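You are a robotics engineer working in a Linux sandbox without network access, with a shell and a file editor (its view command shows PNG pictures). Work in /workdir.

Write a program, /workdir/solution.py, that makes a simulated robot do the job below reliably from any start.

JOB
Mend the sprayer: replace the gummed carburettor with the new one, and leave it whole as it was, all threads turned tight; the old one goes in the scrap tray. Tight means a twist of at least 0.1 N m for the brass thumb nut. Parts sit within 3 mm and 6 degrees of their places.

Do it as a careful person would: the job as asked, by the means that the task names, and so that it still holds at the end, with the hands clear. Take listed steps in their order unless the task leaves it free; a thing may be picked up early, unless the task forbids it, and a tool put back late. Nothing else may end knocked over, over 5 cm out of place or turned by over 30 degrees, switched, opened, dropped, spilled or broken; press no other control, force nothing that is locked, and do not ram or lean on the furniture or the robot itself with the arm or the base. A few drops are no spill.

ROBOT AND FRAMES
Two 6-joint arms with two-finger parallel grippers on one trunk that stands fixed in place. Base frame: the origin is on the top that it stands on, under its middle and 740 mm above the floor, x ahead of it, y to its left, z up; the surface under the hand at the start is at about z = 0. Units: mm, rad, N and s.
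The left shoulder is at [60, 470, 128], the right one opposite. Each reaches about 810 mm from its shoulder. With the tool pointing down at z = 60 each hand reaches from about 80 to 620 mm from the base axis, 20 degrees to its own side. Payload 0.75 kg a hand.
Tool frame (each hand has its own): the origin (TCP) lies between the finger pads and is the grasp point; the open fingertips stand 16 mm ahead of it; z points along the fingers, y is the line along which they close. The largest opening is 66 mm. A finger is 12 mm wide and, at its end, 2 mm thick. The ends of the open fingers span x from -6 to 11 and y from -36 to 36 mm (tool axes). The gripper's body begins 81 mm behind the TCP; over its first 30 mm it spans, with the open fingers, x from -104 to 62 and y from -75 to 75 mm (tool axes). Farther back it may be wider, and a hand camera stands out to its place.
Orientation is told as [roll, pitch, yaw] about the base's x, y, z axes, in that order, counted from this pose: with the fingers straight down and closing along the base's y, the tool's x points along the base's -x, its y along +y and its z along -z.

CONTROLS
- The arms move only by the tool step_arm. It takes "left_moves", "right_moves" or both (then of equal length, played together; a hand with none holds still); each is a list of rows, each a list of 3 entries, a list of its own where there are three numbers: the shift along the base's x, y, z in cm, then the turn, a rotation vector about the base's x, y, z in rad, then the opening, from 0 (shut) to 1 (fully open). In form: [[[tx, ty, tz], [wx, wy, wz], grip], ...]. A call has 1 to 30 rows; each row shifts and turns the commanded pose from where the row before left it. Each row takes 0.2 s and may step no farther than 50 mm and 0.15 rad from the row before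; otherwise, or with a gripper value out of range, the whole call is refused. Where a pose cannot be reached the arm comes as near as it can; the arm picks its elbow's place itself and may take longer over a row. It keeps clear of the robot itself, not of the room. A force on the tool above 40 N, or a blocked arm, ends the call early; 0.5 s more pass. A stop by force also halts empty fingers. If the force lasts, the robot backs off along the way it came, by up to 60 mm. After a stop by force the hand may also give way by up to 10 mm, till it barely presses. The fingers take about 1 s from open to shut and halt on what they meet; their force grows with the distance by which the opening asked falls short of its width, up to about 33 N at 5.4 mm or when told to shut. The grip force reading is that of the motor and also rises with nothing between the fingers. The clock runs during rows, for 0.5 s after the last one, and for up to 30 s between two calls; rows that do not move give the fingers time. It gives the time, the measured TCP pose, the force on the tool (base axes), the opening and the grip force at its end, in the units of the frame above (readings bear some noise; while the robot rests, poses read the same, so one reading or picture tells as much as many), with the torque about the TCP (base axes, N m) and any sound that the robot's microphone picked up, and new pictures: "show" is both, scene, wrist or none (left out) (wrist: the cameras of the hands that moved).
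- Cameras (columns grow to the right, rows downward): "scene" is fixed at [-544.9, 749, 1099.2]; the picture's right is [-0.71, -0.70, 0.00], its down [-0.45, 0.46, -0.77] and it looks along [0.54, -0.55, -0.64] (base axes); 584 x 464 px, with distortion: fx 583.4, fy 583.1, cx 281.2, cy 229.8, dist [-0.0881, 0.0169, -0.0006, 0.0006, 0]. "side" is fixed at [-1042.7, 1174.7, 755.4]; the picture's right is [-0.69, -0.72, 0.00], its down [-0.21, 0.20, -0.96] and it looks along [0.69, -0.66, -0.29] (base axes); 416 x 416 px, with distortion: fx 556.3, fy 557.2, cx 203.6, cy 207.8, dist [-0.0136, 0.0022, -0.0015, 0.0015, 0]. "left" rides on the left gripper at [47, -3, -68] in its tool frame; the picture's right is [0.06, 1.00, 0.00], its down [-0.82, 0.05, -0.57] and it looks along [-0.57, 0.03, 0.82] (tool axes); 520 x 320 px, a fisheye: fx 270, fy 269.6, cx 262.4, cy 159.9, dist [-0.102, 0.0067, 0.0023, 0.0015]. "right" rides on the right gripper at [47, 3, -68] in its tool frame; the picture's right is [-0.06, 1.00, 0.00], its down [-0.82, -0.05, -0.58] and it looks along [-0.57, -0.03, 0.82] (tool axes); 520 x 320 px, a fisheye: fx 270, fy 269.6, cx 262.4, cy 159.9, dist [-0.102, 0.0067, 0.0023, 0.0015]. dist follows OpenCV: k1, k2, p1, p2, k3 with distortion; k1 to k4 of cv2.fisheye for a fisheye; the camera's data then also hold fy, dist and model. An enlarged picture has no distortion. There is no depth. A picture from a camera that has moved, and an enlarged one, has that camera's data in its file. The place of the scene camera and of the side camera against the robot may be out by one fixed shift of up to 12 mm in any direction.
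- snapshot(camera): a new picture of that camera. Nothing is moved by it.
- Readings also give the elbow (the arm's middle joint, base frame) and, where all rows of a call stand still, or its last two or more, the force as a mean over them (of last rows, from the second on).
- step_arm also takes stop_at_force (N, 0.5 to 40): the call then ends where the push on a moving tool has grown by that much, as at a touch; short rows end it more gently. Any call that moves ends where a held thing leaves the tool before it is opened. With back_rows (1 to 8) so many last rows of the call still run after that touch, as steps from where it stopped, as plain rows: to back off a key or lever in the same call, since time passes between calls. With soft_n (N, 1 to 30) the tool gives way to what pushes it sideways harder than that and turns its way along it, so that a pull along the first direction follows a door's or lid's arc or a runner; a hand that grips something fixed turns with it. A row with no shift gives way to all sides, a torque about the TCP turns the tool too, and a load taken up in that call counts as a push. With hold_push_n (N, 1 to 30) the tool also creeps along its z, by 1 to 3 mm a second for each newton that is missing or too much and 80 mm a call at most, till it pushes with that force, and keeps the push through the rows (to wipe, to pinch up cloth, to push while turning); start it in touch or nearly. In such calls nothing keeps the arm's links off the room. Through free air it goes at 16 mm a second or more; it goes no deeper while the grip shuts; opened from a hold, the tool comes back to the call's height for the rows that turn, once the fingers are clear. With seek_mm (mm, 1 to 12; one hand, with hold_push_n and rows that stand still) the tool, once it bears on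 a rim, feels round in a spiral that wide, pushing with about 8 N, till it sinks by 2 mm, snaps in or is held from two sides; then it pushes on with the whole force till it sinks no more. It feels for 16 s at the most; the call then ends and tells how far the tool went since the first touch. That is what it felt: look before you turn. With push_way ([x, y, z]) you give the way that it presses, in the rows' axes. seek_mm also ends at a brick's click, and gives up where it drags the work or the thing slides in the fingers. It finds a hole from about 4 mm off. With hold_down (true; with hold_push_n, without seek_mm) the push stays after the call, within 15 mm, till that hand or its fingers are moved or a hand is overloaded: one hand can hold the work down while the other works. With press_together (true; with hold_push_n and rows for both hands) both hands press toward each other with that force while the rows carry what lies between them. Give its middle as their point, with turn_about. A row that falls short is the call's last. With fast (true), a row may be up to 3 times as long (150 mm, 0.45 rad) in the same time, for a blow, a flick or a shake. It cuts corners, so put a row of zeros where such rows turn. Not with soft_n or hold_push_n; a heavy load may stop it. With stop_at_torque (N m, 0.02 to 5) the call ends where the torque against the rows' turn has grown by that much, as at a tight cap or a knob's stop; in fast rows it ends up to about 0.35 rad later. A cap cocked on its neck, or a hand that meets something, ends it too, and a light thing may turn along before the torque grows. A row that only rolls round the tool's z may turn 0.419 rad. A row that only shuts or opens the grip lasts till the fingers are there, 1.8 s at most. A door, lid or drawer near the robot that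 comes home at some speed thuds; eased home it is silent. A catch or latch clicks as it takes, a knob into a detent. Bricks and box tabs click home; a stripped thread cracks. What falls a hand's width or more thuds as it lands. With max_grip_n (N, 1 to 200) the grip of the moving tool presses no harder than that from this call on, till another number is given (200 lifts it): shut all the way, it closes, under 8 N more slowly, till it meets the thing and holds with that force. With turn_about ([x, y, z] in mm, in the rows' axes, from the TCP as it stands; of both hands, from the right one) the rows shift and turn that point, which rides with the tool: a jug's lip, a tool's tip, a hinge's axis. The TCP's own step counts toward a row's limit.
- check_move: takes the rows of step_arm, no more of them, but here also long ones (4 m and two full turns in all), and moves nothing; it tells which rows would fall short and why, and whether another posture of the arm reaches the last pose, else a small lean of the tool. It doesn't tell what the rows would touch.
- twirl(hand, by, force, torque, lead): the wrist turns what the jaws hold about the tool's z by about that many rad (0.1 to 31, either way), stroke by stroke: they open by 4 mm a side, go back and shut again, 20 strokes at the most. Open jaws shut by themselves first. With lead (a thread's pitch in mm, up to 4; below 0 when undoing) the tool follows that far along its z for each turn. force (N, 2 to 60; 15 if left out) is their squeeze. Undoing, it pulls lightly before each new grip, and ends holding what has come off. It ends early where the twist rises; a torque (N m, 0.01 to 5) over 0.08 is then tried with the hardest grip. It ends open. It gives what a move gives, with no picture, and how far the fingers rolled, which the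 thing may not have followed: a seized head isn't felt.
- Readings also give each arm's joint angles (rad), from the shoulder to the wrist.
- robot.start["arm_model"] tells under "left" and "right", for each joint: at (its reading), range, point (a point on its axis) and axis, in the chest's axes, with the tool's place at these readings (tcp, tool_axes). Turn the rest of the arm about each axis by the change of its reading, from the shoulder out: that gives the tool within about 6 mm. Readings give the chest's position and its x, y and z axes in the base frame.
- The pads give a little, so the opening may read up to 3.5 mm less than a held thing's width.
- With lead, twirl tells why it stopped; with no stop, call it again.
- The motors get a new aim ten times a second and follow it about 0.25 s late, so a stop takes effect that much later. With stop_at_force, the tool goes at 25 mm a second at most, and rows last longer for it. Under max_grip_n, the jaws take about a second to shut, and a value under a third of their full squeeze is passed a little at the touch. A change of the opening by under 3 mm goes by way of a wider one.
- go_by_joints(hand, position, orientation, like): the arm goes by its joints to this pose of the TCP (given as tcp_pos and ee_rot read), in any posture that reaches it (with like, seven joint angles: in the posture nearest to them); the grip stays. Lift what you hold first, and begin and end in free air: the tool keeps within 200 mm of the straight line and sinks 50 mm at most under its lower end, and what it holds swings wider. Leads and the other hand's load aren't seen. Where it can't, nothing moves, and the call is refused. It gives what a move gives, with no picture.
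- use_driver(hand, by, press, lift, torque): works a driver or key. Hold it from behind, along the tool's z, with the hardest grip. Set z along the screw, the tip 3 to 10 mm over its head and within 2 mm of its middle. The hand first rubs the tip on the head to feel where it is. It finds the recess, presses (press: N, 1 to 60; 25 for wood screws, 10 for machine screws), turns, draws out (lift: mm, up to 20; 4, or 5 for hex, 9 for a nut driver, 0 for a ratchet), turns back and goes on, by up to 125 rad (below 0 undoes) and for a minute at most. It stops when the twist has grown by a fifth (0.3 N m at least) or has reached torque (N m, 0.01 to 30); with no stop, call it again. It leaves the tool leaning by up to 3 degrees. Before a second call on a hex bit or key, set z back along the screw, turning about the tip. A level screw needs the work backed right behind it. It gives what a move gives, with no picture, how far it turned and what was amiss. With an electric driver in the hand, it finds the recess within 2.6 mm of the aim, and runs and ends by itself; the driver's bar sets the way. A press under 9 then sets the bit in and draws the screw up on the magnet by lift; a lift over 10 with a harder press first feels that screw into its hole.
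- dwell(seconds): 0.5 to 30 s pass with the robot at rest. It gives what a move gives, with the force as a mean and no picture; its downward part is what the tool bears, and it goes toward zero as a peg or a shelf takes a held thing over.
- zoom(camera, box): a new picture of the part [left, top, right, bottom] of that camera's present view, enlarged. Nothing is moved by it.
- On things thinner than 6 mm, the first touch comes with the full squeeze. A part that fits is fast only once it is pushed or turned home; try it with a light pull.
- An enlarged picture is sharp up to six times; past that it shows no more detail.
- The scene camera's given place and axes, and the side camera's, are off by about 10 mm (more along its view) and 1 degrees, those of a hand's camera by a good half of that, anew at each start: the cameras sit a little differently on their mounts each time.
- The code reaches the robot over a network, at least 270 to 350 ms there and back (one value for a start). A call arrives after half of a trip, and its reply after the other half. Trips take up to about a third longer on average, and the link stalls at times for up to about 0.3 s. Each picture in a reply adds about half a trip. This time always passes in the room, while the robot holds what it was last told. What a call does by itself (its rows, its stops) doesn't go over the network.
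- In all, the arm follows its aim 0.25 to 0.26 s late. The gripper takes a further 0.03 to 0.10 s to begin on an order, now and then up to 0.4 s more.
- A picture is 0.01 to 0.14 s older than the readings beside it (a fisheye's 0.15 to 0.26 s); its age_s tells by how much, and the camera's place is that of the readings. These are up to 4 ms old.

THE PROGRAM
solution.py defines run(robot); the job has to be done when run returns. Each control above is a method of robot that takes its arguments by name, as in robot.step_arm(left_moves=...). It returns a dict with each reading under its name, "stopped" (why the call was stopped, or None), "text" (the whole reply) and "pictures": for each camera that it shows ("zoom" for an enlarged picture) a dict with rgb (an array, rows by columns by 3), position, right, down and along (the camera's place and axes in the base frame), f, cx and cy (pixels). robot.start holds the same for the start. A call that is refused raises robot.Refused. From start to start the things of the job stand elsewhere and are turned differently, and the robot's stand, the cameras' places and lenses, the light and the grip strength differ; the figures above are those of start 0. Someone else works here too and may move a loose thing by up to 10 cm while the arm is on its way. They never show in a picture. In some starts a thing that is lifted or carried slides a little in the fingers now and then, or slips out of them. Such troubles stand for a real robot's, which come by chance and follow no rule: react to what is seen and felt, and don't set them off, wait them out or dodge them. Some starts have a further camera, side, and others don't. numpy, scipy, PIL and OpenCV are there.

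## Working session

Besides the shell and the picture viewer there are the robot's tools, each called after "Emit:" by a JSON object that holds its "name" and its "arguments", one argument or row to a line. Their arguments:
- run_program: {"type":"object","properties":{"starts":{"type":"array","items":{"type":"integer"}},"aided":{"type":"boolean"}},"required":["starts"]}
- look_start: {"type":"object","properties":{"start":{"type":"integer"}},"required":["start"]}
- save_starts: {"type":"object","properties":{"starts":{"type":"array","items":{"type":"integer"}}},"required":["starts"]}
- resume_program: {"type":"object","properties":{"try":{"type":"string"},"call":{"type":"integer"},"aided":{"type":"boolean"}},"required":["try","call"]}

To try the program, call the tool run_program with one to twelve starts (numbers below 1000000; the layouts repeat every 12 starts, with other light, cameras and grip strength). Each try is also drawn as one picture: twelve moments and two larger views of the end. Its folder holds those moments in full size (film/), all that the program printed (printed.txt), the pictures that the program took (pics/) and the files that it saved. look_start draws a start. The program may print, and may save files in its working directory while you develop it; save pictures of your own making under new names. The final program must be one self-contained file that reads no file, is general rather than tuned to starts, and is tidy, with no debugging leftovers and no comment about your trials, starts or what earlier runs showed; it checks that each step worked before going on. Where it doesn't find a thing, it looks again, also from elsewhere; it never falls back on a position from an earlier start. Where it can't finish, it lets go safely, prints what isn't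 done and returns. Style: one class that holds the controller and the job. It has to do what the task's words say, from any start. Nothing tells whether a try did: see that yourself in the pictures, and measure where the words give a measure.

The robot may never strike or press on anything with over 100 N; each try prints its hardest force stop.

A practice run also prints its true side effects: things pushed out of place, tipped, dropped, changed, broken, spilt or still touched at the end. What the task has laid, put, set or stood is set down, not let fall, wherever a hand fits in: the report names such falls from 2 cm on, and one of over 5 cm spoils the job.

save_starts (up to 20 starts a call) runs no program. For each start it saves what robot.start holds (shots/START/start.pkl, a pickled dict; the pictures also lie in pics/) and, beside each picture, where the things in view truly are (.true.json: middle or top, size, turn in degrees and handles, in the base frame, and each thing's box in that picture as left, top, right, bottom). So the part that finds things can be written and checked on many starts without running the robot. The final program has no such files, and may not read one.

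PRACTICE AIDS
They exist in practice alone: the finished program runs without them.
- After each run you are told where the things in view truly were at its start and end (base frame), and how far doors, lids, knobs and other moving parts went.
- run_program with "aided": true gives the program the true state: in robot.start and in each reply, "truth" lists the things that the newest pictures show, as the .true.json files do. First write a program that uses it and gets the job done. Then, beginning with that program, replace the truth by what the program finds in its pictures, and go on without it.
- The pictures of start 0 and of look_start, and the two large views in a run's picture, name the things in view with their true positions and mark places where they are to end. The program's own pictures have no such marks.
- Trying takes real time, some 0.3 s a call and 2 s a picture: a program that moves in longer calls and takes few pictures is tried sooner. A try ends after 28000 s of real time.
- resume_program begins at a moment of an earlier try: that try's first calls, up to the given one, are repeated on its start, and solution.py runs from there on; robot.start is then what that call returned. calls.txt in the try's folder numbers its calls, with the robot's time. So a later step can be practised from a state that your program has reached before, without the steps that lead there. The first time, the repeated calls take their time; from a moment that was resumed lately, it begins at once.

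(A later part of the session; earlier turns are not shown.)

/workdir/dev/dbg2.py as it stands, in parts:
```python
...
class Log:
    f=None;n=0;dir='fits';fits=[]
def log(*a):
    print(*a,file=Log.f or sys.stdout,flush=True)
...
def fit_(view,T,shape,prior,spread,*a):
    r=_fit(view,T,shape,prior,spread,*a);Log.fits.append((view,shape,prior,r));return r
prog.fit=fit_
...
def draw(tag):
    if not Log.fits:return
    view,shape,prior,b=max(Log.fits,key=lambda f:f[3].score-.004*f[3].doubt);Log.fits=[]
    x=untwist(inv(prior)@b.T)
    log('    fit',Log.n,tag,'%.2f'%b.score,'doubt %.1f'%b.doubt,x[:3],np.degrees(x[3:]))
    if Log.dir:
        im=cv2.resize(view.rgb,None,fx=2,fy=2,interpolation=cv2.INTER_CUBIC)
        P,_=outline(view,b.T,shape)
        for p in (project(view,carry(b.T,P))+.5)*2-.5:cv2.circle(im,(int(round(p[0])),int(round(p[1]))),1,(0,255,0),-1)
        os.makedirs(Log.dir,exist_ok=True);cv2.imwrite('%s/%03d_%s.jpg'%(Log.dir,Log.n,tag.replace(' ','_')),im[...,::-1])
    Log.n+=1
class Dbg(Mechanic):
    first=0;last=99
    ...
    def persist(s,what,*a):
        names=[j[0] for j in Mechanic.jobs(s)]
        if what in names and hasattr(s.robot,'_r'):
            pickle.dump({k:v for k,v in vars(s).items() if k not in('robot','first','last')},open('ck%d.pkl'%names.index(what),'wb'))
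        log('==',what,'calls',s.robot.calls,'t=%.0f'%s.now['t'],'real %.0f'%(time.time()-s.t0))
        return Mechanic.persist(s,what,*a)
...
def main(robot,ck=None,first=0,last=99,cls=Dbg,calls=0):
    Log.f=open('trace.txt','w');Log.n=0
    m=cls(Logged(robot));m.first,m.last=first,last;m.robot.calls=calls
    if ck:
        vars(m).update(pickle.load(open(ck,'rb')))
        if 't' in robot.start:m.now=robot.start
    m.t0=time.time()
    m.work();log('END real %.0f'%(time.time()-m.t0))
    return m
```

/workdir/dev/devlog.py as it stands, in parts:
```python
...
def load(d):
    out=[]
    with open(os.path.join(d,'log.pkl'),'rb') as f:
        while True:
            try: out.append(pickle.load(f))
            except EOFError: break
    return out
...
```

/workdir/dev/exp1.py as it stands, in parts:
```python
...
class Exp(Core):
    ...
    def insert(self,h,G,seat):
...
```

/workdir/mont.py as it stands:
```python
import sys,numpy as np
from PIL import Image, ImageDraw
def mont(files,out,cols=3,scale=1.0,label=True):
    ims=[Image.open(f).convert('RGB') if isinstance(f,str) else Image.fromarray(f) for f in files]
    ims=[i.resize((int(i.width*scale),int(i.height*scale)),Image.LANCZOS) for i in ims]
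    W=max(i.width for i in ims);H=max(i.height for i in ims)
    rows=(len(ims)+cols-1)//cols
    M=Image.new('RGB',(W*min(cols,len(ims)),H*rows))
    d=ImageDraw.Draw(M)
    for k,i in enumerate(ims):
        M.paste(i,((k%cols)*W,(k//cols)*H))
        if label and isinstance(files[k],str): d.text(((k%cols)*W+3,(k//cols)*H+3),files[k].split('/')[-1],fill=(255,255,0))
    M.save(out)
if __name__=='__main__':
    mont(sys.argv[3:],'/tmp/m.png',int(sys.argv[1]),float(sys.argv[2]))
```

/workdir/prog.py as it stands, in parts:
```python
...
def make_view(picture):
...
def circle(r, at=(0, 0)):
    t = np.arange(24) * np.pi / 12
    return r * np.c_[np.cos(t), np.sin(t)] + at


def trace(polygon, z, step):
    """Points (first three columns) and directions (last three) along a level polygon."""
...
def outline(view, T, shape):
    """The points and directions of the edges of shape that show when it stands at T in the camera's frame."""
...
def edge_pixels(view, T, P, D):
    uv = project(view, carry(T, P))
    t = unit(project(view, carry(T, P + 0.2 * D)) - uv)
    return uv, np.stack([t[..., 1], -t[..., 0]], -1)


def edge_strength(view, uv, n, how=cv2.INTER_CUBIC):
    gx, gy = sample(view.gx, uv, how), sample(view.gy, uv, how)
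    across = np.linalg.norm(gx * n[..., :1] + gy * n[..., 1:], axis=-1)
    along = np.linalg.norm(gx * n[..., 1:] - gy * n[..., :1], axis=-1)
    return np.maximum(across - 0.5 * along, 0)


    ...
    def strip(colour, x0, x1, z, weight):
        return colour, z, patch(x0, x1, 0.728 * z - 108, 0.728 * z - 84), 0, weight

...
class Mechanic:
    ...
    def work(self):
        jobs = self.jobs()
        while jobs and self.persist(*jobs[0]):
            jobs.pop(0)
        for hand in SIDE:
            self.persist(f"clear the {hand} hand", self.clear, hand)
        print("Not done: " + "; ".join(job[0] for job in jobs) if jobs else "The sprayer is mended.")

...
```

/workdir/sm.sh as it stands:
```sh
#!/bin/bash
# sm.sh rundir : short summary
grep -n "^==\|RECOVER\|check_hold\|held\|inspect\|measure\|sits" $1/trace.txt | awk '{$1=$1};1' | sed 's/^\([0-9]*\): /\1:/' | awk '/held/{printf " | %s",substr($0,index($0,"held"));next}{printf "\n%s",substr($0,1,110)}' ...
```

```bash
cd /workdir && ./sm.sh runs/027_start244 70; grep -n "search" runs/027_start244/trace.txt | tail -24 | cut -c1-150
```

```text
1:== find the sprayer calls 0 t=0 real 0
9:fit 2 inspect 0.83 doubt 0.4 [-3. -0.4 -2.6] [-0.3 0.4 1.9]
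13:fit 3 inspect 0.92 doubt 2.8 [-0.8 6.4 -2.3] [ 2.7 0.2 -3. ]
20:fit 4 inspect 0.90 doubt 0.5 [ 1.1 -0.1 -0.1] [ 0. -0.4 -0.1]
21:fit 5 inspect 0.91 doubt 1.2 [-0.6 0. -0.3] [-0.3 0. -0.3]
22:fit 6 inspect 0.95 doubt 0.8 [-0.4 -0.5 0.1] [-0.1 -0.1 -0.1]
23:fit 7 inspect 0.91 doubt 0.7 [ 0.5 -0.2 -0.2] [ 0. -0. 0.1]
24:fit 8 inspect 0.92 doubt 1.1 [-0.1 0.3 -0.7] [0.1 0. 0.1]
25:fit 9 inspect 0.88 doubt 1.0 [-0.3 0.1 -0.4] [ 0.1 0.1 -0.3]
30:== take off the first nut calls 18 t=37 real 117
32:fit 10 inspect 0.82 doubt 0.8 [-0.4 0.3 -0.2] [ 0. -0.3 0.1]
66:fit 11 check_hold 0.59 doubt 2.6 [ 3.3 -0.1 2.2] [-0. -0. 0.] | held [-3.3 -0.1 15.8] [ 0. -0. -0.]
69:fit 12 check_hold 0.81 doubt 0.1 [-0.2 -0.1 0.3] [-0. 0.3 -0. ] | held [-3.2 -0.1 15.5] [ 0.1 0.2 -0. ]
78:== take off the second nut calls 64 t=160 real 206
80:fit 13 inspect 0.79 doubt 0.7 [-0.1 0.4 0.4] [ 0. 0. -0.1]
116:fit 14 check_hold 0.83 doubt 1.3 [ 2.4 -0. 1.6] [-0. 0. -0.] | held [-2.4 -0. 16.4] [0. 0. 0.]
119:fit 15 check_hold 0.79 doubt 0.0 [-0. -0. 0.2] [-0. 0.1 -0. ] | held [-2.3 -0. 16.1] [0. 0.2 0.1]
127:== take off the filter cover calls 111 t=269 real 284
129:fit 16 inspect 0.92 doubt 0.3 [ 0.2 0.2 -0.1] [ 0. -0. -0.1]
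137:fit 17 check_hold 0.86 doubt 0.4 [ 0.1 -0.1 0.9] [-0.4 0.6 0. ] | held [ 3. 0.1 20.4] [ 0.3 0.4 180. ]
140:fit 18 check_hold 0.86 doubt 0.0 [-0.1 0. -0.3] [ 0. 0.4 -0. ] | held [ 2.8 -0. 20.7] [ 0.3 0.8 -180. ]
149:== take off the filter housing calls 130 t=306 real 312
151:fit 19 inspect 0.85 doubt 2.2 [-0.2 -0.3 0.9] [ 0. 0.2 -0. ]
161:fit 20 check_hold 0.90 doubt 0.5 [0.5 0. 0.9] [-0.3 0.2 -0.1] | held [ 2.6 -0. 15. ] [ 0.6 0.1 -179.9]
164:fit 21 check_hold 0.84 doubt 0.1 [ 0.1 0.1 -0. ] [-0. 0.1 0. ] | held [ 2.7 -0.1 15. ] [ 0.6 0.3 -179.9]
172:== put the gummed carburettor in the scrap tray calls 150 t=353 real 360
174:fit 22 inspect 0.73 doubt 1.4 [-0.5 0.2 0.4] [ 0.2 -0. -0.1]
182:fit 23 check_hold 0.96 doubt 0.4 [0.1 0.5 0.7] [-0.3 0.1 -0.2] | held [ 1.9 -0.1 28. ] [ 0.4 -0.2 90.4]
188:fit 24 check_hold 0.90 doubt 0.4 [ 0.3 -0.1 0.1] [-0. -0.4 -0.3] | held [ 2. -0.3 27.9] [ 0.4 -0.6 90.7]
198:== fit the new carburettor calls 171 t=393 real 394
201:fit 25 measure 1.00 doubt 0.4 [0.1 0.2 0.7] [-0.1 0. -2.1]
203:fit 26 measure 0.99 doubt 0.5 [-0.8 1.2 0.6] [-0.1 0.1 -0.4]
212:fit 27 check_hold 0.98 doubt 0.4 [0.1 0.8 0.3] [-0.2 -0.1 0.5] | held [-2.2 -0.1 25.3] [-23. -0.2 89.5]
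215:fit 28 check_hold 0.94 doubt 0.0 [ 0. 0.1 -0. ] [ 0.4 -0. -0.1] | held [-2.3 -0. 25.2] [-23.4 -0.2 89.6]
225:fit 29 check_hold 0.93 doubt 0.1 [ 0. -0.3 0.1] [-0.6 -0.2 0.1] | held [-2. -0. 25.2] [-22.8 -0.3 89.6]
229:fit 30 inspect 0.80 doubt 0.6 [0.3 0. 0.2] [-0.2 -0. 0.1]
230:== refit the filter housing calls 198 t=442 real 435
233:fit 31 measure 0.99 doubt 0.6 [ 0.1 -0.3 0.5] [-0.2 0. 1.1]
235:fit 32 measure 0.87 doubt 4.0 [-1.4 -0.3 0.6] [0.1 0.1 0. ]
245:fit 33 check_hold 0.88 doubt 3.9 [-0.2 -0.1 0.1] [ 0.4 -0.2 -0.1] | held [ 2.4 0.1 16.2] [ -0.6 -0.5 -180. ]
248:fit 34 check_hold 0.86 doubt 3.3 [-0. -0.1 0.1] [ 0.1 -0.2 0. ] | held [ 2.4 0.1 16.1] [ -0.6 -0.7 180. ]
257:fit 35 check_hold 0.81 doubt 3.7 [ 0.2 -0. 0. ] [ 0.2 -1.6 0.1] | held [ 2.6 0. 16.1] [ -0.8 -2.3 179.9]
261:fit 36 inspect 0.79 doubt 2.1 [ 0.9 -0.1 -0.2] [-0.1 0. -0. ]
262:== refit the filter cover calls 225 t=504 real 504
265:fit 37 measure 0.98 doubt 1.2 [2.2 0.6 0.6] [0. 0.1 1. ]
267:fit 38 measure 0.03 doubt 0.1 [-1.2 0.4 0. ] [0. 0. 1.5]
271:fit 39 measure 0.84 doubt 0.4 [ 1. -1.4 0.4] [-0. 0.1 0.8]
272:RECOVER [('gummed carburettor', 'tray'), ('new carburettor', 'engine'), ('filter housing with its foam', '
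283:RECOVER [('gummed carburettor', 'tray'), ('new carburettor', 'engine'), ('filter housing with its foam', '
293:RECOVER [('gummed carburettor', 'tray'), ('new carburettor', 'engine'), ('filter housing with its foam', '
303:RECOVER [('gummed carburettor', 'tray'), ('new carburettor', 'engine'), ('filter housing with its foam', '
313:RECOVER [('gummed carburettor', 'tray'), ('new carburettor', 'engine'), ('filter housing with its foam', '
323:== clear the left hand calls 303 t=592 real 585
325:== clear the right hand calls 304 t=594 real 586
4:    search 1 brass 0.73 [152. -24.   0. -90.] 1.5s
5:    search 1 brass 0.73 [164. -60.   0. -90.] 4.1s
8:    search 1 brass 0.74 [144.  -42.5   0.   90. ] 2.0s
12:    search 1 brass 0.77 [137.2 -45.9   0.   90. ] 1.1s
26:    search 6 red -0.25 [139.4 -41.6   0.  -90.2] 0.0s
27:    search 8 other 0.67 [387.4  78.4   0.  -85. ] 25.3s
28:    search 8 red 0.90 [  31.4 -201.6    0.    67.5] 5.2s
29:    search 8 other 0.57 [ 204.4 -161.6    0.  -160. ] 14.6s
185:    search 1 red 0.35 [  35.4 -205.6    0.    67.5] 0.1s
186:    search 1 red 0.35 [  35.4 -205.6    0.    67.5] 0.7s
196:    search 1 red 0.61 [  35.4 -205.6    0.    67.5] 0.1s
197:    search 1 red 0.61 [  35.4 -205.6    0.    67.5] 0.3s
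200:    search 1 other 0.55 [ 206.9 -159.1    0.  -160. ] 2.5s
232:    search 1 other 0.88 [ 288.  -312.3    0.   150. ] 0.3s
264:    search 1 other 0.78 [ 410.8 -292.     0.    30. ] 0.3s
270:    search 1 other 0.53 [ 426.7 -208.6    0.    30. ] 0.3s
282:    search 6 other 0.82 [ 425.1 -205.5    0.    30. ] 1.7s
292:    search 6 other 0.82 [ 425.1 -205.5    0.    30. ] 1.7s
302:    search 6 other 0.82 [ 425.1 -205.5    0.    30. ] 2.2s
312:    search 6 other 0.81 [ 425.1 -205.5    0.    30. ] 1.8s
322:    search 6 other 0.81 [ 425.1 -205.5    0.    30. ] 1.0s
```

View /workdir/runs/027_start244/film.png

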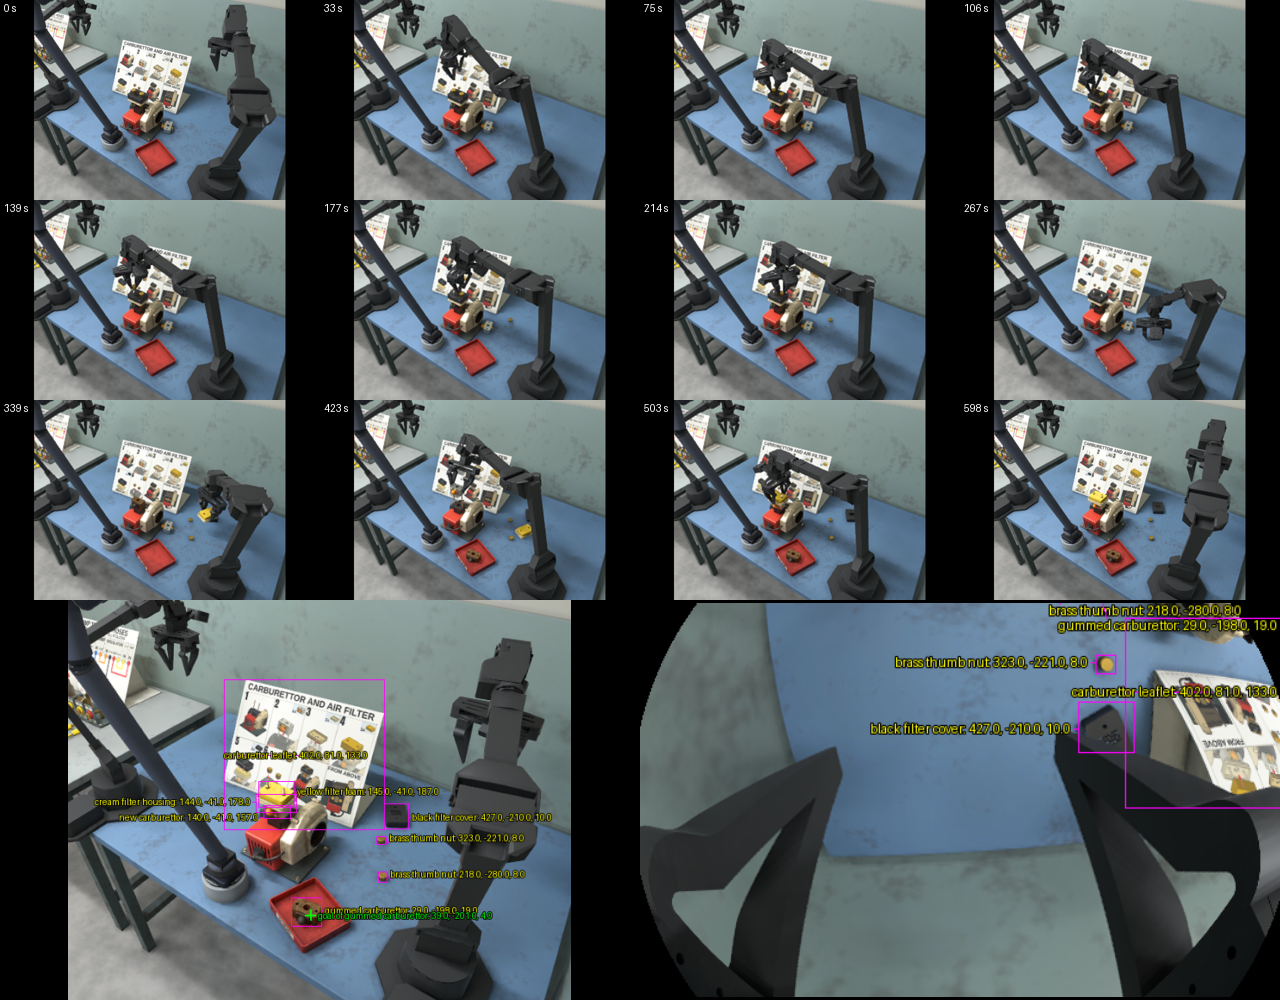

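```bash
cd /workdir && cat > dev/ev.py <<'E'
import sys,re,glob,numpy as np
# events in traces: low scores, slides, stops, recoveries
for d in sys.argv[1:]:
    L=open(d+'/trace.txt').read().split('\n');job='';out=[];last=None
    for i,l in enumerate(L):
        if l.startswith('=='):job=l[3:l.index('calls')].strip().replace('the ','')[:24]
        m=re.match(r'\s+fit (\d+) (\w+) ([\d.]+) doubt ([\d.]+) \[(.*?)\] \[(.*?)\]',l)
        if m:
            n,tag,s,db=int(m[1]),m[2],float(m[3]),float(m[4]);t=np.array(m[5].split(),float)
            if s<(0.62 if tag!='check_hold' else 0.55) or db>12:out.append('%s: %d %s %.2f d%.0f %s'%(job,n,tag,s,db,t))
        if l.startswith('RECOVER'):out.append(job+': RECOVER')
        if 'left the tool' in l or 'blocked' in l or 'thud' in l:out.append(job+': '+l[:40]+'..'+l[l.index(' o '):][:110])
    print(d,L[-2][:20]);[print('   ',o) for o in out[:14]]
E
python3 dev/ev.py runs/027_*
```

```text
runs/027_start240 END real 910
    find sprayer: 2 inspect 0.34 d0 [ 0.2 -1.4  0.6]
    find sprayer: 3 inspect 0.33 d4 [ -7.  -19.5  19. ]
    find sprayer: 4 inspect 0.37 d0 [ 0.2  0.3 -0.8]
    tighten first nut: 60 sits 0.54 d0 [ 0.4 -0.  -0.2]
runs/027_start241 END real 886
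    refit filter housing: 44 inspect 0.87 d15 [ 0.7 -0.3 -0.1]
    tighten first nut: 56 inspect 0.61 d1 [ 0.   0.2 -0.1]
runs/027_start242 END real 911
    tighten first nut: 57 sits 0.57 d1 [ 0.5 -0.2 -0.1]
runs/027_start243 END real 891
    fit new carburettor: RECOVER
    tighten first nut: 54 inspect 0.61 d4 [-0.9 -0.4  0.1]
runs/027_start244 END real 587
    refit filter cover: 38 measure 0.03 d0 [-1.2  0.4  0. ]
    refit filter cover: RECOVER
    refit filter cover: RECOVER
    refit filter cover: RECOVER
    refit filter cover: RECOVER
    refit filter cover: RECOVER
runs/027_start245 END real 902
    fit new carburettor: 26 measure 0.11 d8 [ 0.9 14.4  0.1]
    tighten first nut: 50 inspect 0.61 d2 [-0.2  0.5 -0.4]
runs/027_start246 END real 896
runs/027_start247 END real 861
runs/027_start248 END real 879
    tighten first nut: 56 inspect 0.61 d2 [-0.2 -0.3 -0.5]
    tighten second nut: 63 inspect 0.61 d1 [ 0.2  0.2 -0.2]
runs/027_start249 END real 868
    tighten first nut: 51 sits 0.57 d0 [-0.1  0.  -0.7]
runs/027_start250 END real 913
    find sprayer: 2 inspect 0.30 d1 [-15.1  16.9   7. ]
runs/027_start251 END real 834
    tighten first nut: 49 sits 0.59 d1 [-0.7  0.3 -0.5]
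```

```bash
cd /workdir && head -36 runs/027_start240/trace.txt | cut -c1-140; head -14 runs/027_start250/trace.txt | cut -c1-140; python3 mont.py 3 0.6 runs/027_start240/fits/000* runs/027_start240/fits/001* runs/027_start240/fits/002* runs/027_start240/fits/004* runs/027_start250/fits/002* runs/027_start240/fits/060*
```

```text
== find the sprayer calls 0 t=0 real 0
    fit 0 find_mount 0.98 doubt 0.1 [-0.6 -0.4  0.5] [ 0.   0.3 -0.1]
    fit 1 find_mount 0.99 doubt 0.2 [-0.3 -0.   0.8] [0.3 0.4 0.3]
    search 1 brass 0.77 [194.  -6.   0. -90.] 4.7s
    search 1 brass 0.72 [ 92. 108.   0. -45.] 8.5s
  1 t=7 r follow n=12 [ 302.5 -412.7  325.9] [ 0.1  0.5 -0.2] F [7.3 0.7 6.2] Mz -0.04 o 66.0 g 0.0 
  2 t=12 l follow n=17 [179.   53.2 310.9] [ -0.1   0.2 -73.8] F [ -4.1  14.2 -10.2] Mz -0.04 o 66.1 g 0.0 
    search 1 brass 0.54 [161.5  64.    0.   22.5] 1.9s
    fit 2 inspect 0.34 doubt 0.1 [ 0.2 -1.4  0.6] [ 0.  -0.1 -1.9]
  4 t=17 l follow n=14 [299.7 406.8 327.8] [ 0.5  0.1 -0.6] F [ 4.1 -1.3  0.4] Mz 0.01 o 66.1 g 0.1 
  5 t=22 r follow n=17 [ 83.  -35.  316.4] [ 0.6  0.3 86.5] F [ -0.2 -13.8  -9.3] Mz -0.06 o 66.0 g 0.1 
    search 1 brass 0.49 [114.5 -19.5   0.   97.5] 0.6s
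    fit 3 inspect 0.33 doubt 4.0 [ -7.  -19.5  19. ] [-1.8 -1.5  7.4]
  7 t=28 r follow n=17 [ 296.1 -410.5  324.5] [-0.1 -0.3  0.5] F [-5.3 -1.6 -4.7] Mz -0.03 o 66.0 g 0.0 
  8 t=31 l follow n=14 [182.6  56.3 314.9] [ 0.1 -1.7 75.5] F [ -3.6  13.7 -10. ] Mz 0.0 o 66.1 g 0.0 
 10 t=34 l look_around n=3 [183.4  53.9 314.9] [ 1.1 -0.9 16.6] F [ 1.6 -5.9  7. ] Mz -0.03 o 66.1 g 0.1 
 12 t=36 l look_around n=3 [183.8  53.  313.6] [  1.4   0.6 -43.4] F [-1.1  1.9 -0.1] Mz -0.04 o 66.1 g 0.1 
 14 t=38 l look_around n=3 [183.3  53.2 312.3] [  -0.1    1.7 -102.9] F [-1.7  7.4 -6.8] Mz 0.04 o 66.1 g 0.1 
 16 t=40 l look_around n=3 [183.5  52.7 311.2] [  -1.6    0.7 -162.2] F [  2.4 -10.1   7.6] Mz 0.05 o 66.1 g 0.1 
 18 t=42 l look_around n=3 [183.6  53.6 312.6] [ -1.6  -1.  138.2] F [ -3.7  14.5 -10. ] Mz -0.04 o 66.1 g 0.0 
    search 1 brass 0.57 [142.5  77.5   0.   90. ] 9.9s
 20 t=52 l follow n=29 [300.6 409.6 325.9] [ 1.   1.9 -1. ] F [ 4.5 -1.   1.5] Mz -0.06 o 66.1 g 0.1 
 21 t=56 r follow n=16 [128.  -40.5 314.9] [ 0.2  0.4 80.8] F [ -2.  -13.1  -9.8] Mz -0.04 o 66.0 g 0.1 
    search 1 brass 0.66 [142.5  10.    0.   22.5] 2.8s
    fit 4 inspect 0.37 doubt 0.2 [ 0.2  0.3 -0.8] [0.3 0.8 1.7]
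    search 1 brass 0.67 [142.5  77.5   0.   90. ] 12.7s
 23 t=62 r follow n=1 [123.8 -38.7 315.6] [ 0.1  0.  81.9] F [-0.3  2.6  3.8] Mz 0.01 o 66.0 g 0.0 
    search 1 brass 0.67 [162.5  37.5   0.   82.5] 3.2s
    fit 5 inspect 0.95 doubt 2.6 [ 7.8 -2.7 -7.1] [-1.8  2.6  2.7]
 25 t=68 r follow n=16 [ 296.1 -408.9  323.4] [-0.5 -0.3  0.2] F [-4.4 -1.9 -6.8] Mz 0.03 o 66.0 g 0.1 
 26 t=71 l follow n=13 [148.2 108.1 314.2] [ -0.2   0.  -75.9] F [-1.8 10.9 -7.6] Mz -0.01 o 66.1 g 0.0 
    search 1 brass 0.75 [137.6  78.4   0.   90. ] 2.0s
    fit 6 inspect 0.74 doubt 5.6 [18.8 24.8 -0.3] [ 2.8 -1.2  1.9]
 28 t=78 l follow n=20 [149.9  61.1 314. ] [ 0.2 -1.5 71.3] F [ -2.9  14.6 -10.4] Mz 0.01 o 66.1 g 0.0 
 30 t=80 l look_around n=3 [149.7  58.7 314.3] [ 1.3 -0.4 11.9] F [ 2.2 -7.   6.5] Mz 0.02 o 66.1 g 0.1 
 32 t=82 l look_around n=3 [149.7  59.1 314.2] [  1.1   1.  -47.3] F [-0.8  6.1 -4.9] Mz -0.01 o 66.1 g 0.2 
== find the sprayer calls 0 t=0 real 0
    fit 0 find_mount 0.99 doubt 0.4 [-0.4  0.3  1.1] [-0.5  0.  -0.4]
    fit 1 find_mount 0.99 doubt 0.5 [-0.3  0.5  0.7] [ 0.3 -0.1  0.7]
    search 1 brass 0.81 [ 224.    0.    0. -120.] 4.2s
    search 1 brass 0.76 [158.  60.   0. -45.] 4.1s
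  1 t=8 l follow n=8 [299.6 410.8 325.9] [-0.2  0.3  0.3] F [ 8.  -1.4  7. ] Mz 0.04 o 66.0 g 0.1 
  2 t=12 r follow n=16 [204.2 -59.4 312.9] [ 0.   0.1 70.3] F [ -4.9 -12.7 -10. ] Mz -0.05 o 65.9 g 0.0 
    search 1 brass 0.52 [284.   32.5   0.    0. ] 2.9s
    fit 2 inspect 0.30 doubt 1.0 [-15.1  16.9   7. ] [ 1.7  0.8 -1.1]
  4 t=16 r follow n=3 [138.2 -41.9 315.2] [ 0.1  0.  79.9] F [ -3.1 -14.5 -12. ] Mz 0.04 o 65.9 g 0.0 
    search 1 brass 0.71 [145.5  45.    0.   90. ] 2.6s
    fit 3 inspect 0.93 doubt 0.6 [ 7.8 -1.9 -6.3] [ 0.3  1.4 -0.2]
  6 t=22 r follow n=15 [ 298.6 -409.3  326.2] [-0.3  0.1  0.3] F [-3.3 -0.6 -3.9] Mz -0.03 o 65.9 g 0.1 
  7 t=25 l follow n=13 [138.1 106.8 313.1] [ -0.2   0.  -77.9] F [-2.2 10.6 -8.6] Mz 0.02 o 66.0 g 0.1 
```

View /tmp/m.png

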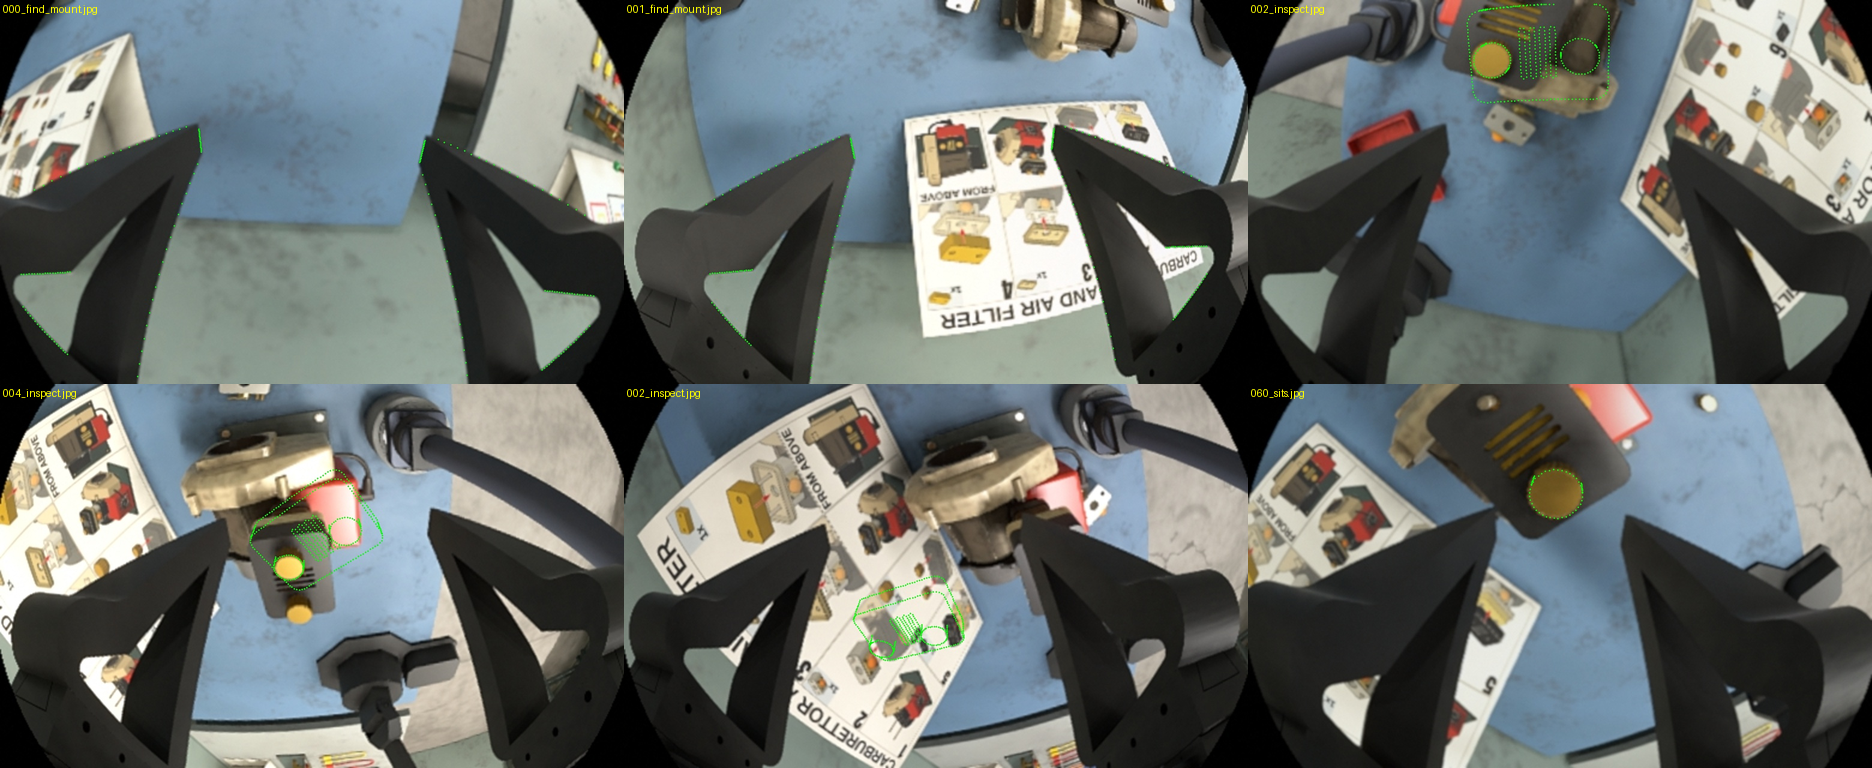

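```bash
cd /workdir && n=$(grep -n RECOVER runs/027_start243/trace.txt | cut -d: -f1); sed -n "$((n-14)),$((n+22))p" runs/027_start243/trace.txt | cut -c1-190; echo; grep -h "left the tool" runs/02[1-7]*/trace.txt | cut -c1-200; cat dev/rp.py; cat dev/devlog.py
```

```text
== fit the new carburettor calls 168 t=401 real 412
169 t=405 l follow n=8 [273.2 172.  128.2] [ -0.3  22.7 -19.1] F [-6.8  6.5 -2.4] Mz 0.01 o 66.0 g 0.2 
    search 1 other 0.76 [ 263.1  175.1    0.  -120. ] 1.3s
    fit 25 measure 0.86 doubt 0.1 [-0.  -0.6  0.1] [-0.   0.   1.7]
171 t=408 l pick_up.go n=4 [272.1 168.3  73.7] [ -0.6  22.6 -28.4] F [ 0.8 -0.5  4.6] Mz 0.02 o 66.0 g 0.1 
    fit 26 measure 0.91 doubt 0.7 [0.1 0.3 0.6] [-0.1 -0.   0.1]
173 t=410 l close_in.go n=1 [272.  171.   62.6] [  0.2  23.2 -28.7] F [ 0.7 -1.   3. ] Mz 0.0 o 66.0 g 0.1 
174 t=412 l aim n=5 [271.6 170.3  55.8] [  0.   22.6 -28.4] F [ 1.1 -0.6  4.2] Mz -0.12 o 66.0 g 0.0 
175 t=414 l close_in n=9 [271.6 170.2  29.3] [  0.   22.6 -28.3] F [-0.1 -0.7  4. ] Mz -0.08 o 66.0 g 0.0 
176 t=415 l close_in n=2 [271.8 169.9  26.2] [  0.   22.6 -28.4] F [ 1.1 -0.5  3.5] Mz -0.07 o 66.0 g 0.1 
177 t=417 l grasp n=1 [271.1 170.1  25.3] [ -0.1  22.8 -28.4] F [ 3.1 -3.   6.8] Mz -0.12 o 56.1 g 33.1 
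178 t=419 l pick_up.rise n=3 [267.9 173.6  36.8] [  0.5  24.3 -28. ] F [ 0.  -1.1 -8.2] Mz 0.05 o 56.1 g 32.0 
179 t=420 l pick_up.rise n=3 [269.2 172.1 100.2] [  0.6  24.2 -27.7] F [ 0.3 -0.6 -6. ] Mz 0.06 o 49.1 g 0.1 
      held [-1.4  0.7 26.9] [-22.8   0.1  89.9]
RECOVER [('gummed carburettor', 'tray'), ('new carburettor', 'left'), ('filter housing with its foam', 'bench'), ('filter cover', 'bench'), ('thumb nut', 'bench'), ('thumb nut', 'bench'), ('
180 t=422 l recover n=1 [269.4 172.1 101.9] [  0.7  24.2 -27.7] F [ 0.1 -0.5 -7. ] Mz 0.04 o 63.6 g 0.1 
181 t=423 l recover.rise n=2 [270.5 171.  137.9] [  0.9  24.3 -27.5] F [ 0.  -0.9 -6.3] Mz 0.0 o 63.6 g 0.2 
182 t=424 r recover n=1 [ 306.1 -403.5  329.4] [ 0.3 -1.5  0.9] F [ 0.8 -0.4 -0.2] Mz 0.05 o 65.9 g 0.0 
183 t=428 l follow n=16 [262.6 175.8 323.7] [-0.2 -2.4 93. ] F [-4.3  9.  -9. ] Mz -0.04 o 63.6 g 0.0 
185 t=430 l look_around n=3 [262.1 174.8 324.6] [ 2.  -1.5 33.8] F [-4.   6.1 -5.5] Mz -0.03 o 63.6 g 0.0 
187 t=432 l look_around n=3 [262.3 174.7 324.7] [  2.3   0.8 -25.4] F [-0.8  2.8 -1.6] Mz -0.05 o 63.6 g 0.1 
189 t=434 l look_around n=3 [262.5 174.4 324.7] [  0.4   2.3 -85.1] F [-1.3  1.6 -1.2] Mz 0.01 o 63.6 g 0.1 
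191 t=437 l look_around n=3 [262.3 174.3 324.5] [  -1.8    1.5 -145. ] F [-0.6  1.6 -1. ] Mz 0.02 o 63.6 g 0.1 
193 t=439 l look_around n=3 [262.4 175.  324.8] [ -2.4  -0.9 155.4] F [-5.3  7.6 -6.3] Mz -0.01 o 63.6 g 0.1 
    search 6 other 0.75 [ 263.6  170.     0.  -120. ] 1.8s
195 t=443 l follow n=8 [259.3 172.5 132.8] [  0.2   0.7 149.7] F [-0.4 -0.6  3.9] Mz 0.0 o 65.9 g 0.1 
    search 1 other 0.70 [ 263.6  172.5    0.  -120. ] 1.3s
    fit 27 measure 0.84 doubt 0.2 [0.8 0.1 0.4] [-0.  -0.1  0.6]
197 t=446 l pick_up.go n=4 [260.2 173.4  71.5] [ -0.   -0.  150.2] F [ 0.  -1.   4.7] Mz -0.07 o 65.9 g 0.1 
    fit 28 measure 0.90 doubt 0.5 [-0.2  0.1  0.6] [-0. -0. -0.]
199 t=448 l close_in.go n=1 [261.  173.7  65.8] [  0.1  -0.3 150.7] F [ 0.2 -0.7  4.6] Mz 0.01 o 65.9 g 0.1 
200 t=450 l aim n=5 [260.6 174.2  57.6] [  0.2  -0.4 150.8] F [ 1.4 -0.5  4.6] Mz 0.04 o 65.9 g 0.2 
201 t=452 l close_in n=9 [260.8 174.   32.2] [  0.3  -0.  150.7] F [ 0.9 -1.7  4. ] Mz 0.02 o 65.9 g 0.1 
202 t=454 l close_in n=2 [260.6 174.3  28.3] [  0.2  -0.1 150.7] F [ 1.3 -1.   3.8] Mz -0.02 o 65.9 g 0.1 
203 t=455 l grasp n=1 [260.6 174.5  27.8] [  0.2  -0.  150.7] F [ 0.4 -2.8  5.2] Mz -0.03 o 56.4 g 32.7 
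204 t=457 l pick_up.rise n=3 [257.3 179.6  40.2] [ -0.6  -1.5 150.8] F [ 1.1 -0.8 -8.6] Mz 0.06 o 56.4 g 33.0 
205 t=458 l pick_up.rise n=3 [259.7 177.5  99.8] [ -0.7  -1.3 151.2] F [ 0.8 -0.5 -8. ] Mz 0.09 o 56.4 g 33.2 

277 t=646 l pick_up.rise n=3 [117.3 216.6  38.2] [ -0.8  -0.7 150.3] F [0.6 2.3 2.6] Mz 0.01 o 0.0 g 26.0 row 1 (left hand): the held thing left the tool; the commanded p
import sys;sys.path.insert(0,'/workdir/dev')
from dbg2 import *
import devlog
prog.filter_shape=prog.cover_shape
from types import SimpleNamespace as NS
def setup(run,ck):
    L=devlog.load(run)
    m=Dbg(NS(start=L[0][2],calls=0));d=pickle.load(open(f'{run}/ck{ck}.pkl','rb'))
    for k in('belief','spread','mount','tints','main','edge','overview'):
        if k in d:setattr(m,k,d[k])
    return m,L,d
def at(m,L,i):
    j=i-1
    while L[j][0]=='snapshot':j-=1
    m.now=L[j][2];m.robot.snapshot=lambda camera:L[i][2]
    return L[i][1]['camera']
def overlay(view,T,shape,k=4,box=None):
    im=cv2.resize(view.rgb,None,fx=k,fy=k,interpolation=cv2.INTER_CUBIC)
    P,_=outline(view,T,shape);uv=(project(view,carry(T,P))+.5)*k-.5
    for p in uv:cv2.circle(im,(int(round(p[0])),int(round(p[1]))),1,(255,0,0),-1)
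    if box:
        a=np.maximum(uv.min(0)-40,0).astype(int);b=(uv.max(0)+40).astype(int);im=im[a[1]:b[1],a[0]:b[0]]
    return im[...,::-1]
import pickle,os
class Logged:
    def __init__(s,robot):
        s._r=robot; s.start=robot.start; s.Refused=robot.Refused
        s._f=open('log.pkl','wb'); s.calls=0; s._put('start',{},robot.start)
    def _put(s,name,kw,r):
        pickle.dump((name,kw,r),s._f); s._f.flush()
    def note(s,name,**kw): s._put('note:'+name,kw,None)
    def __getattr__(s,name):
        def f(**kw):
            s.calls+=1;r=getattr(s._r,name)(**kw); s._put(name,kw,r); return r
        return f
def load(d):
    out=[]
    with open(os.path.join(d,'log.pkl'),'rb') as f:
        while True:
            try: out.append(pickle.load(f))
            except EOFError: break
    return out
def last(k=1):
    import glob
    return sorted(glob.glob('/workdir/runs/*'),key=lambda x:int(x.split('/')[-1].split('_')[0]))[-k]
```

```bash
cd /workdir && cat > dev/sc.py <<'E'
import sys,re,collections,numpy as np
S=collections.defaultdict(list)
for d in sys.argv[1:]:
    job=''
    for l in open(d+'/trace.txt'):
        if l.startswith('=='):job=l[3:l.index('calls')].strip().replace('the ','')[:26].replace('first','1').replace('second','2')
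        m=re.match(r'\s+fit (\d+) (\w+) ([\d.]+) doubt ([\d.]+)',l)
        if m:S[job,m[2]].append((float(m[3]),d[-3:]+':'+m[1]))
for k,v in S.items():
    v.sort();print('%-28s%-11s n=%3d med %.2f'%(*k,len(v),v[len(v)//2][0]),' '.join('%.2f(%s)'%x for x in v[:4]))
E
python3 dev/sc.py runs/02[5-7]_*; du -sh runs; df -h /workdir | tail -1
```

```text
find sprayer                find_mount  n= 40 med 0.98 0.81(129:0) 0.83(242:0) 0.85(241:0) 0.86(101:1)
find sprayer                inspect     n=164 med 0.89 0.30(250:2) 0.33(240:3) 0.34(240:2) 0.37(240:4)
take off 1 nut              inspect     n= 20 med 0.83 0.70(126:10) 0.72(251:10) 0.73(245:10) 0.74(129:10)
take off 1 nut              check_hold  n= 40 med 0.84 0.56(247:11) 0.58(129:11) 0.59(244:11) 0.62(251:11)
take off 2 nut              inspect     n= 20 med 0.82 0.69(240:16) 0.74(251:13) 0.77(129:13) 0.78(245:13)
take off 2 nut              check_hold  n= 40 med 0.87 0.68(126:14) 0.68(247:14) 0.71(240:18) 0.71(243:15)
take off filter cover       inspect     n= 20 med 0.88 0.67(120:16) 0.72(129:16) 0.79(240:19) 0.79(241:16)
take off filter cover       check_hold  n= 40 med 0.87 0.77(240:21) 0.78(250:18) 0.79(122:17) 0.80(241:17)
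take off filter housing     inspect     n= 21 med 0.89 0.53(129:19) 0.56(129:20) 0.70(120:19) 0.84(101:19)
take off filter housing     check_hold  n= 46 med 0.83 0.68(120:20) 0.74(120:21) 0.77(129:26) 0.77(247:21)
put gummed carburettor in   inspect     n= 20 med 0.75 0.63(251:22) 0.66(247:22) 0.68(245:22) 0.69(240:25)
put gummed carburettor in   check_hold  n= 58 med 0.91 0.76(129:28) 0.77(243:24) 0.81(126:26) 0.82(240:27)
fit new carburettor         measure     n= 68 med 0.88 0.07(129:31) 0.11(245:26) 0.22(120:30) 0.75(122:33)
fit new carburettor         check_hold  n= 78 med 0.86 0.68(240:40) 0.72(122:37) 0.72(242:37) 0.74(247:29)
fit new carburettor         inspect     n= 20 med 0.79 0.68(122:38) 0.68(241:38) 0.73(250:35) 0.74(240:41)
refit filter housing        measure     n= 44 med 0.90 0.48(129:42) 0.57(129:44) 0.61(129:39) 0.61(129:40)
refit filter housing        check_hold  n= 60 med 0.84 0.63(129:46) 0.66(129:47) 0.67(122:43) 0.70(129:45)
refit filter housing        inspect     n= 20 med 0.82 0.56(122:44) 0.69(129:48) 0.70(101:36) 0.71(126:42)
refit filter cover          measure     n= 43 med 0.93 0.03(244:38) 0.83(245:40) 0.84(120:48) 0.84(241:46)
refit filter cover          check_hold  n= 59 med 0.85 0.72(241:47) 0.73(129:53) 0.73(241:48) 0.73(241:49)
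refit filter cover          inspect     n= 19 med 0.85 0.68(240:53) 0.70(106:47) 0.73(251:42) 0.75(247:42)
tighten 1 nut               measure     n= 43 med 0.93 0.00(106:51) 0.66(131:44) 0.68(240:55) 0.68(241:52)
tighten 1 nut               check_hold  n= 39 med 0.85 0.64(245:48) 0.70(243:52) 0.71(245:47) 0.72(247:45)
tighten 1 nut               inspect     n= 39 med 0.79 0.58(129:60) 0.61(126:54) 0.61(241:56) 0.61(243:54)
tighten 1 nut               sits        n= 19 med 0.79 0.54(240:60) 0.57(122:57) 0.57(242:57) 0.57(249:51)
tighten 2 nut               measure     n= 38 med 0.96 0.61(126:57) 0.68(131:51) 0.68(247:51) 0.68(248:59)
tighten 2 nut               check_hold  n= 39 med 0.83 0.32(106:63) 0.42(106:62) 0.56(106:65) 0.56(126:58)
tighten 2 nut               inspect     n= 39 med 0.76 0.61(248:63) 0.67(106:64) 0.67(106:66) 0.70(248:62)
tighten 2 nut               sits        n= 19 med 0.73 0.52(129:68) 0.57(128:67) 0.61(106:68) 0.62(240:67)
put gummed carburettor in   measure     n= 21 med 0.97 0.28(128:26) 0.91(120:26) 0.93(120:25) 0.95(250:26)
26G	runs
/dev/vda        252G   28G   54G  34% /
```

```bash
cd /workdir && du -sh runs/027_start240/* | sort -h | tail -5; cat > dev/t17.py <<'E'
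# replays: every inspect/sits/measure fit of a run, with good (green) and bad (red) edge points
import sys;sys.path.insert(0,'/workdir/dev')
from rp import *
import glob
def marks(view,T,shape,k=4):
    P,D=outline(view,T,shape);uv,n=edge_pixels(view,T,P,D)
    s=np.arange(-1,1.1,.5);pr=edge_strength(view,uv[:,None]+s[:,None]*n[:,None],n[:,None]).max(1)
    im=cv2.resize(view.rgb,None,fx=k,fy=k,interpolation=cv2.INTER_CUBIC);u=(uv+.5)*k-.5
    for p,g in zip(u,pr):cv2.circle(im,(int(round(p[0])),int(round(p[1]))),2,(0,255,0) if g>1.9 else (255,0,0),-1)
    a=np.maximum(u.min(0)-40,0).astype(int);b=(u.max(0)+40).astype(int)
    return im[a[1]:b[1],a[0]:b[0],::-1]
E
sed -n 1,40p mont.py
```

```text
92M	runs/027_start240/ck5.pkl
92M	runs/027_start240/ck6.pkl
92M	runs/027_start240/ck7.pkl
92M	runs/027_start240/ck8.pkl
92M	runs/027_start240/ck9.pkl
import sys,numpy as np
from PIL import Image, ImageDraw
def mont(files,out,cols=3,scale=1.0,label=True):
    ims=[Image.open(f).convert('RGB') if isinstance(f,str) else Image.fromarray(f) for f in files]
    ims=[i.resize((int(i.width*scale),int(i.height*scale)),Image.LANCZOS) for i in ims]
    W=max(i.width for i in ims);H=max(i.height for i in ims)
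    rows=(len(ims)+cols-1)//cols
    M=Image.new('RGB',(W*min(cols,len(ims)),H*rows))
    d=ImageDraw.Draw(M)
    for k,i in enumerate(ims):
        M.paste(i,((k%cols)*W,(k//cols)*H))
        if label and isinstance(files[k],str): d.text(((k%cols)*W+3,(k//cols)*H+3),files[k].split('/')[-1],fill=(255,255,0))
    M.save(out)
if __name__=='__main__':
    mont(sys.argv[3:],'/tmp/m.png',int(sys.argv[1]),float(sys.argv[2]))
```

```bash
cd /workdir && find runs -name 'ck*.pkl' \( -path 'runs/01*' -o -path 'runs/02[0-6]*' \) ! -name ck1.pkl -delete; find runs/027_* -name 'ck*.pkl' ! -name ck1.pkl ! -name ck8.pkl -delete
python3 - <<'E'
import re
s=open('dev/dbg2.py').read()
s=s.replace("""    Log.n+=1
class""","""    if Log.dump:
        pickle.dump(dict(n=Log.n,tag=tag,job=Log.job,rgb=view.rgb,f=view.f,c=view.c,dist=view.dist,blind=np.packbits(view.blind),T=b.T,prior=prior,spread=b.spread,shape=shape,score=b.score,doubt=b.doubt),Log.dump);Log.dump.flush()
    Log.n+=1
class""")
s=s.replace("f=None;n=0;dir='fits';fits=[]","f=None;n=0;dir='fits';fits=[];dump=None;job=''")
s=s.replace("Log.fits.append((view,shape,prior,r));return r","r.spread=spread;Log.fits.append((view,shape,prior,r));return r")
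s=s.replace("pickle.dump({k:v for k,v in vars(s).items() if k not in('robot','first','last')},","pickle.dump({k:v for k,v in vars(s).items() if k not in('robot','first','last') and (k!='overview' or names.index(what)==1)},")
s=s.replace("        log('==',what,","        Log.job=what;log('==',what,")
s=s.replace("Log.f=open('trace.txt','w');Log.n=0","Log.f=open('trace.txt','w');Log.n=0;Log.dump=open('fits.pkl','wb')")
s=s.replace("        vars(m).update(pickle.load(open(ck,'rb')))","        m.overview=pickle.load(open(os.path.dirname(ck)+'/ck1.pkl','rb'))['overview']\n        vars(m).update(pickle.load(open(ck,'rb')))")
open('dev/dbg2.py','w').write(s)
E
cat > dev/replay.py <<'E'
# python3 dev/replay.py RUN : plays the logged replies to the present program, writes RUN/fits.pkl
import sys;sys.path.insert(0,'/workdir/dev')
from dbg2 import *
import devlog
class R:
    class Refused(Exception):pass
    def __init__(s,L):s.L=L;s.start=L[0][2];s.calls=0
    def __getattr__(s,name):
        if name.startswith('_'):raise AttributeError(name)
        def f(**k):
            s.calls+=1;e=s.L[s.calls];assert e[0]==name,(s.calls,e[0],name);return e[2]
        return f
d=sys.argv[1];Log.f=open('/dev/null','w');Log.dir=None;Log.dump=open(d+'/fits.pkl','wb')
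m=Dbg(R(devlog.load(d)));m.t0=time.time();m.work();print(d,Log.n,time.time()-m.t0)
E
ls -d runs/027_* | OMP_NUM_THREADS=1 timeout 560 xargs -P 2 -n 1 python3 dev/replay.py 2>&1 | grep -v "^Trying" | tail -30; du -sh runs
```

```text
The sprayer is mended.
runs/027_start241 65 62.993252992630005
The sprayer is mended.
runs/027_start240 68 68.97976684570312
The sprayer is mended.
runs/027_start242 65 59.58231973648071
The sprayer is mended.
runs/027_start243 63 58.78963494300842
Not done: refit the filter cover; tighten the first nut; tighten the second nut
runs/027_start244 40 48.59603261947632
The sprayer is mended.
runs/027_start245 59 58.094971895217896
The sprayer is mended.
runs/027_start246 61 57.562920808792114
The sprayer is mended.
runs/027_start247 57 54.20959186553955
The sprayer is mended.
runs/027_start248 65 83.96271705627441
The sprayer is mended.
runs/027_start249 59 78.38822269439697
The sprayer is mended.
runs/027_start251 57 62.529162645339966
The sprayer is mended.
runs/027_start250 62 72.72353029251099
6.4G	runs
```

```bash
cd /workdir && cat > dev/fl.py <<'E'
import sys;sys.path.insert(0,'/workdir/dev')
from t17 import *
prog.fit=fit=__import__('dbg2')._fit
def fits(pattern):
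    for d in sorted(glob.glob(pattern)):
        with open(d+'/fits.pkl','rb') as f:
            while True:
                try:e=pickle.load(f)
                except EOFError:break
                e['run']=d.split('start')[1];yield NS(**e)
def view_of(e):
    v=make_view(dict(right=[1,0,0],down=[0,1,0],along=[0,0,1],rgb=e.rgb,f=e.f[0],fy=e.f[1],cx=e.c[0],cy=e.c[1],dist=e.dist,model='fisheye',position=[0,0,0]))
    v.blind=np.unpackbits(e.blind).reshape(v.blind.shape)>0;return v
def sheet(ims,cols=4,size=400):
    out=[]
    for t,im in ims:
        k=size/max(im.shape[:2]);im=cv2.resize(im,None,fx=k,fy=k,interpolation=cv2.INTER_AREA);c=np.zeros((size,size,3),np.uint8);c[:im.shape[0],:im.shape[1]]=im[:size,:size]
        cv2.putText(c,t,(3,14),0,.5,(0,255,255),1);out.append(c)
    out+=[out[0]*0]*(-len(out)%cols)
    cv2.imwrite('/tmp/m.png',np.vstack([np.hstack(out[i:i+cols]) for i in range(0,len(out),cols)]))
E
cat > /tmp/a.py <<'E'
import sys;sys.path.insert(0,'/workdir/dev')
from fl import *
E=[e for e in fits('runs/027_*') if 0.45<e.score<0.69]
E.sort(key=lambda e:e.score);print(len(E))
sheet([('%s:%d %s %.2f'%(e.run,e.n,e.tag,e.score),marks(view_of(e),e.T,e.shape)) for e in E[:20]],5,370)
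E
python3 /tmp/a.py
```

```text
37
```

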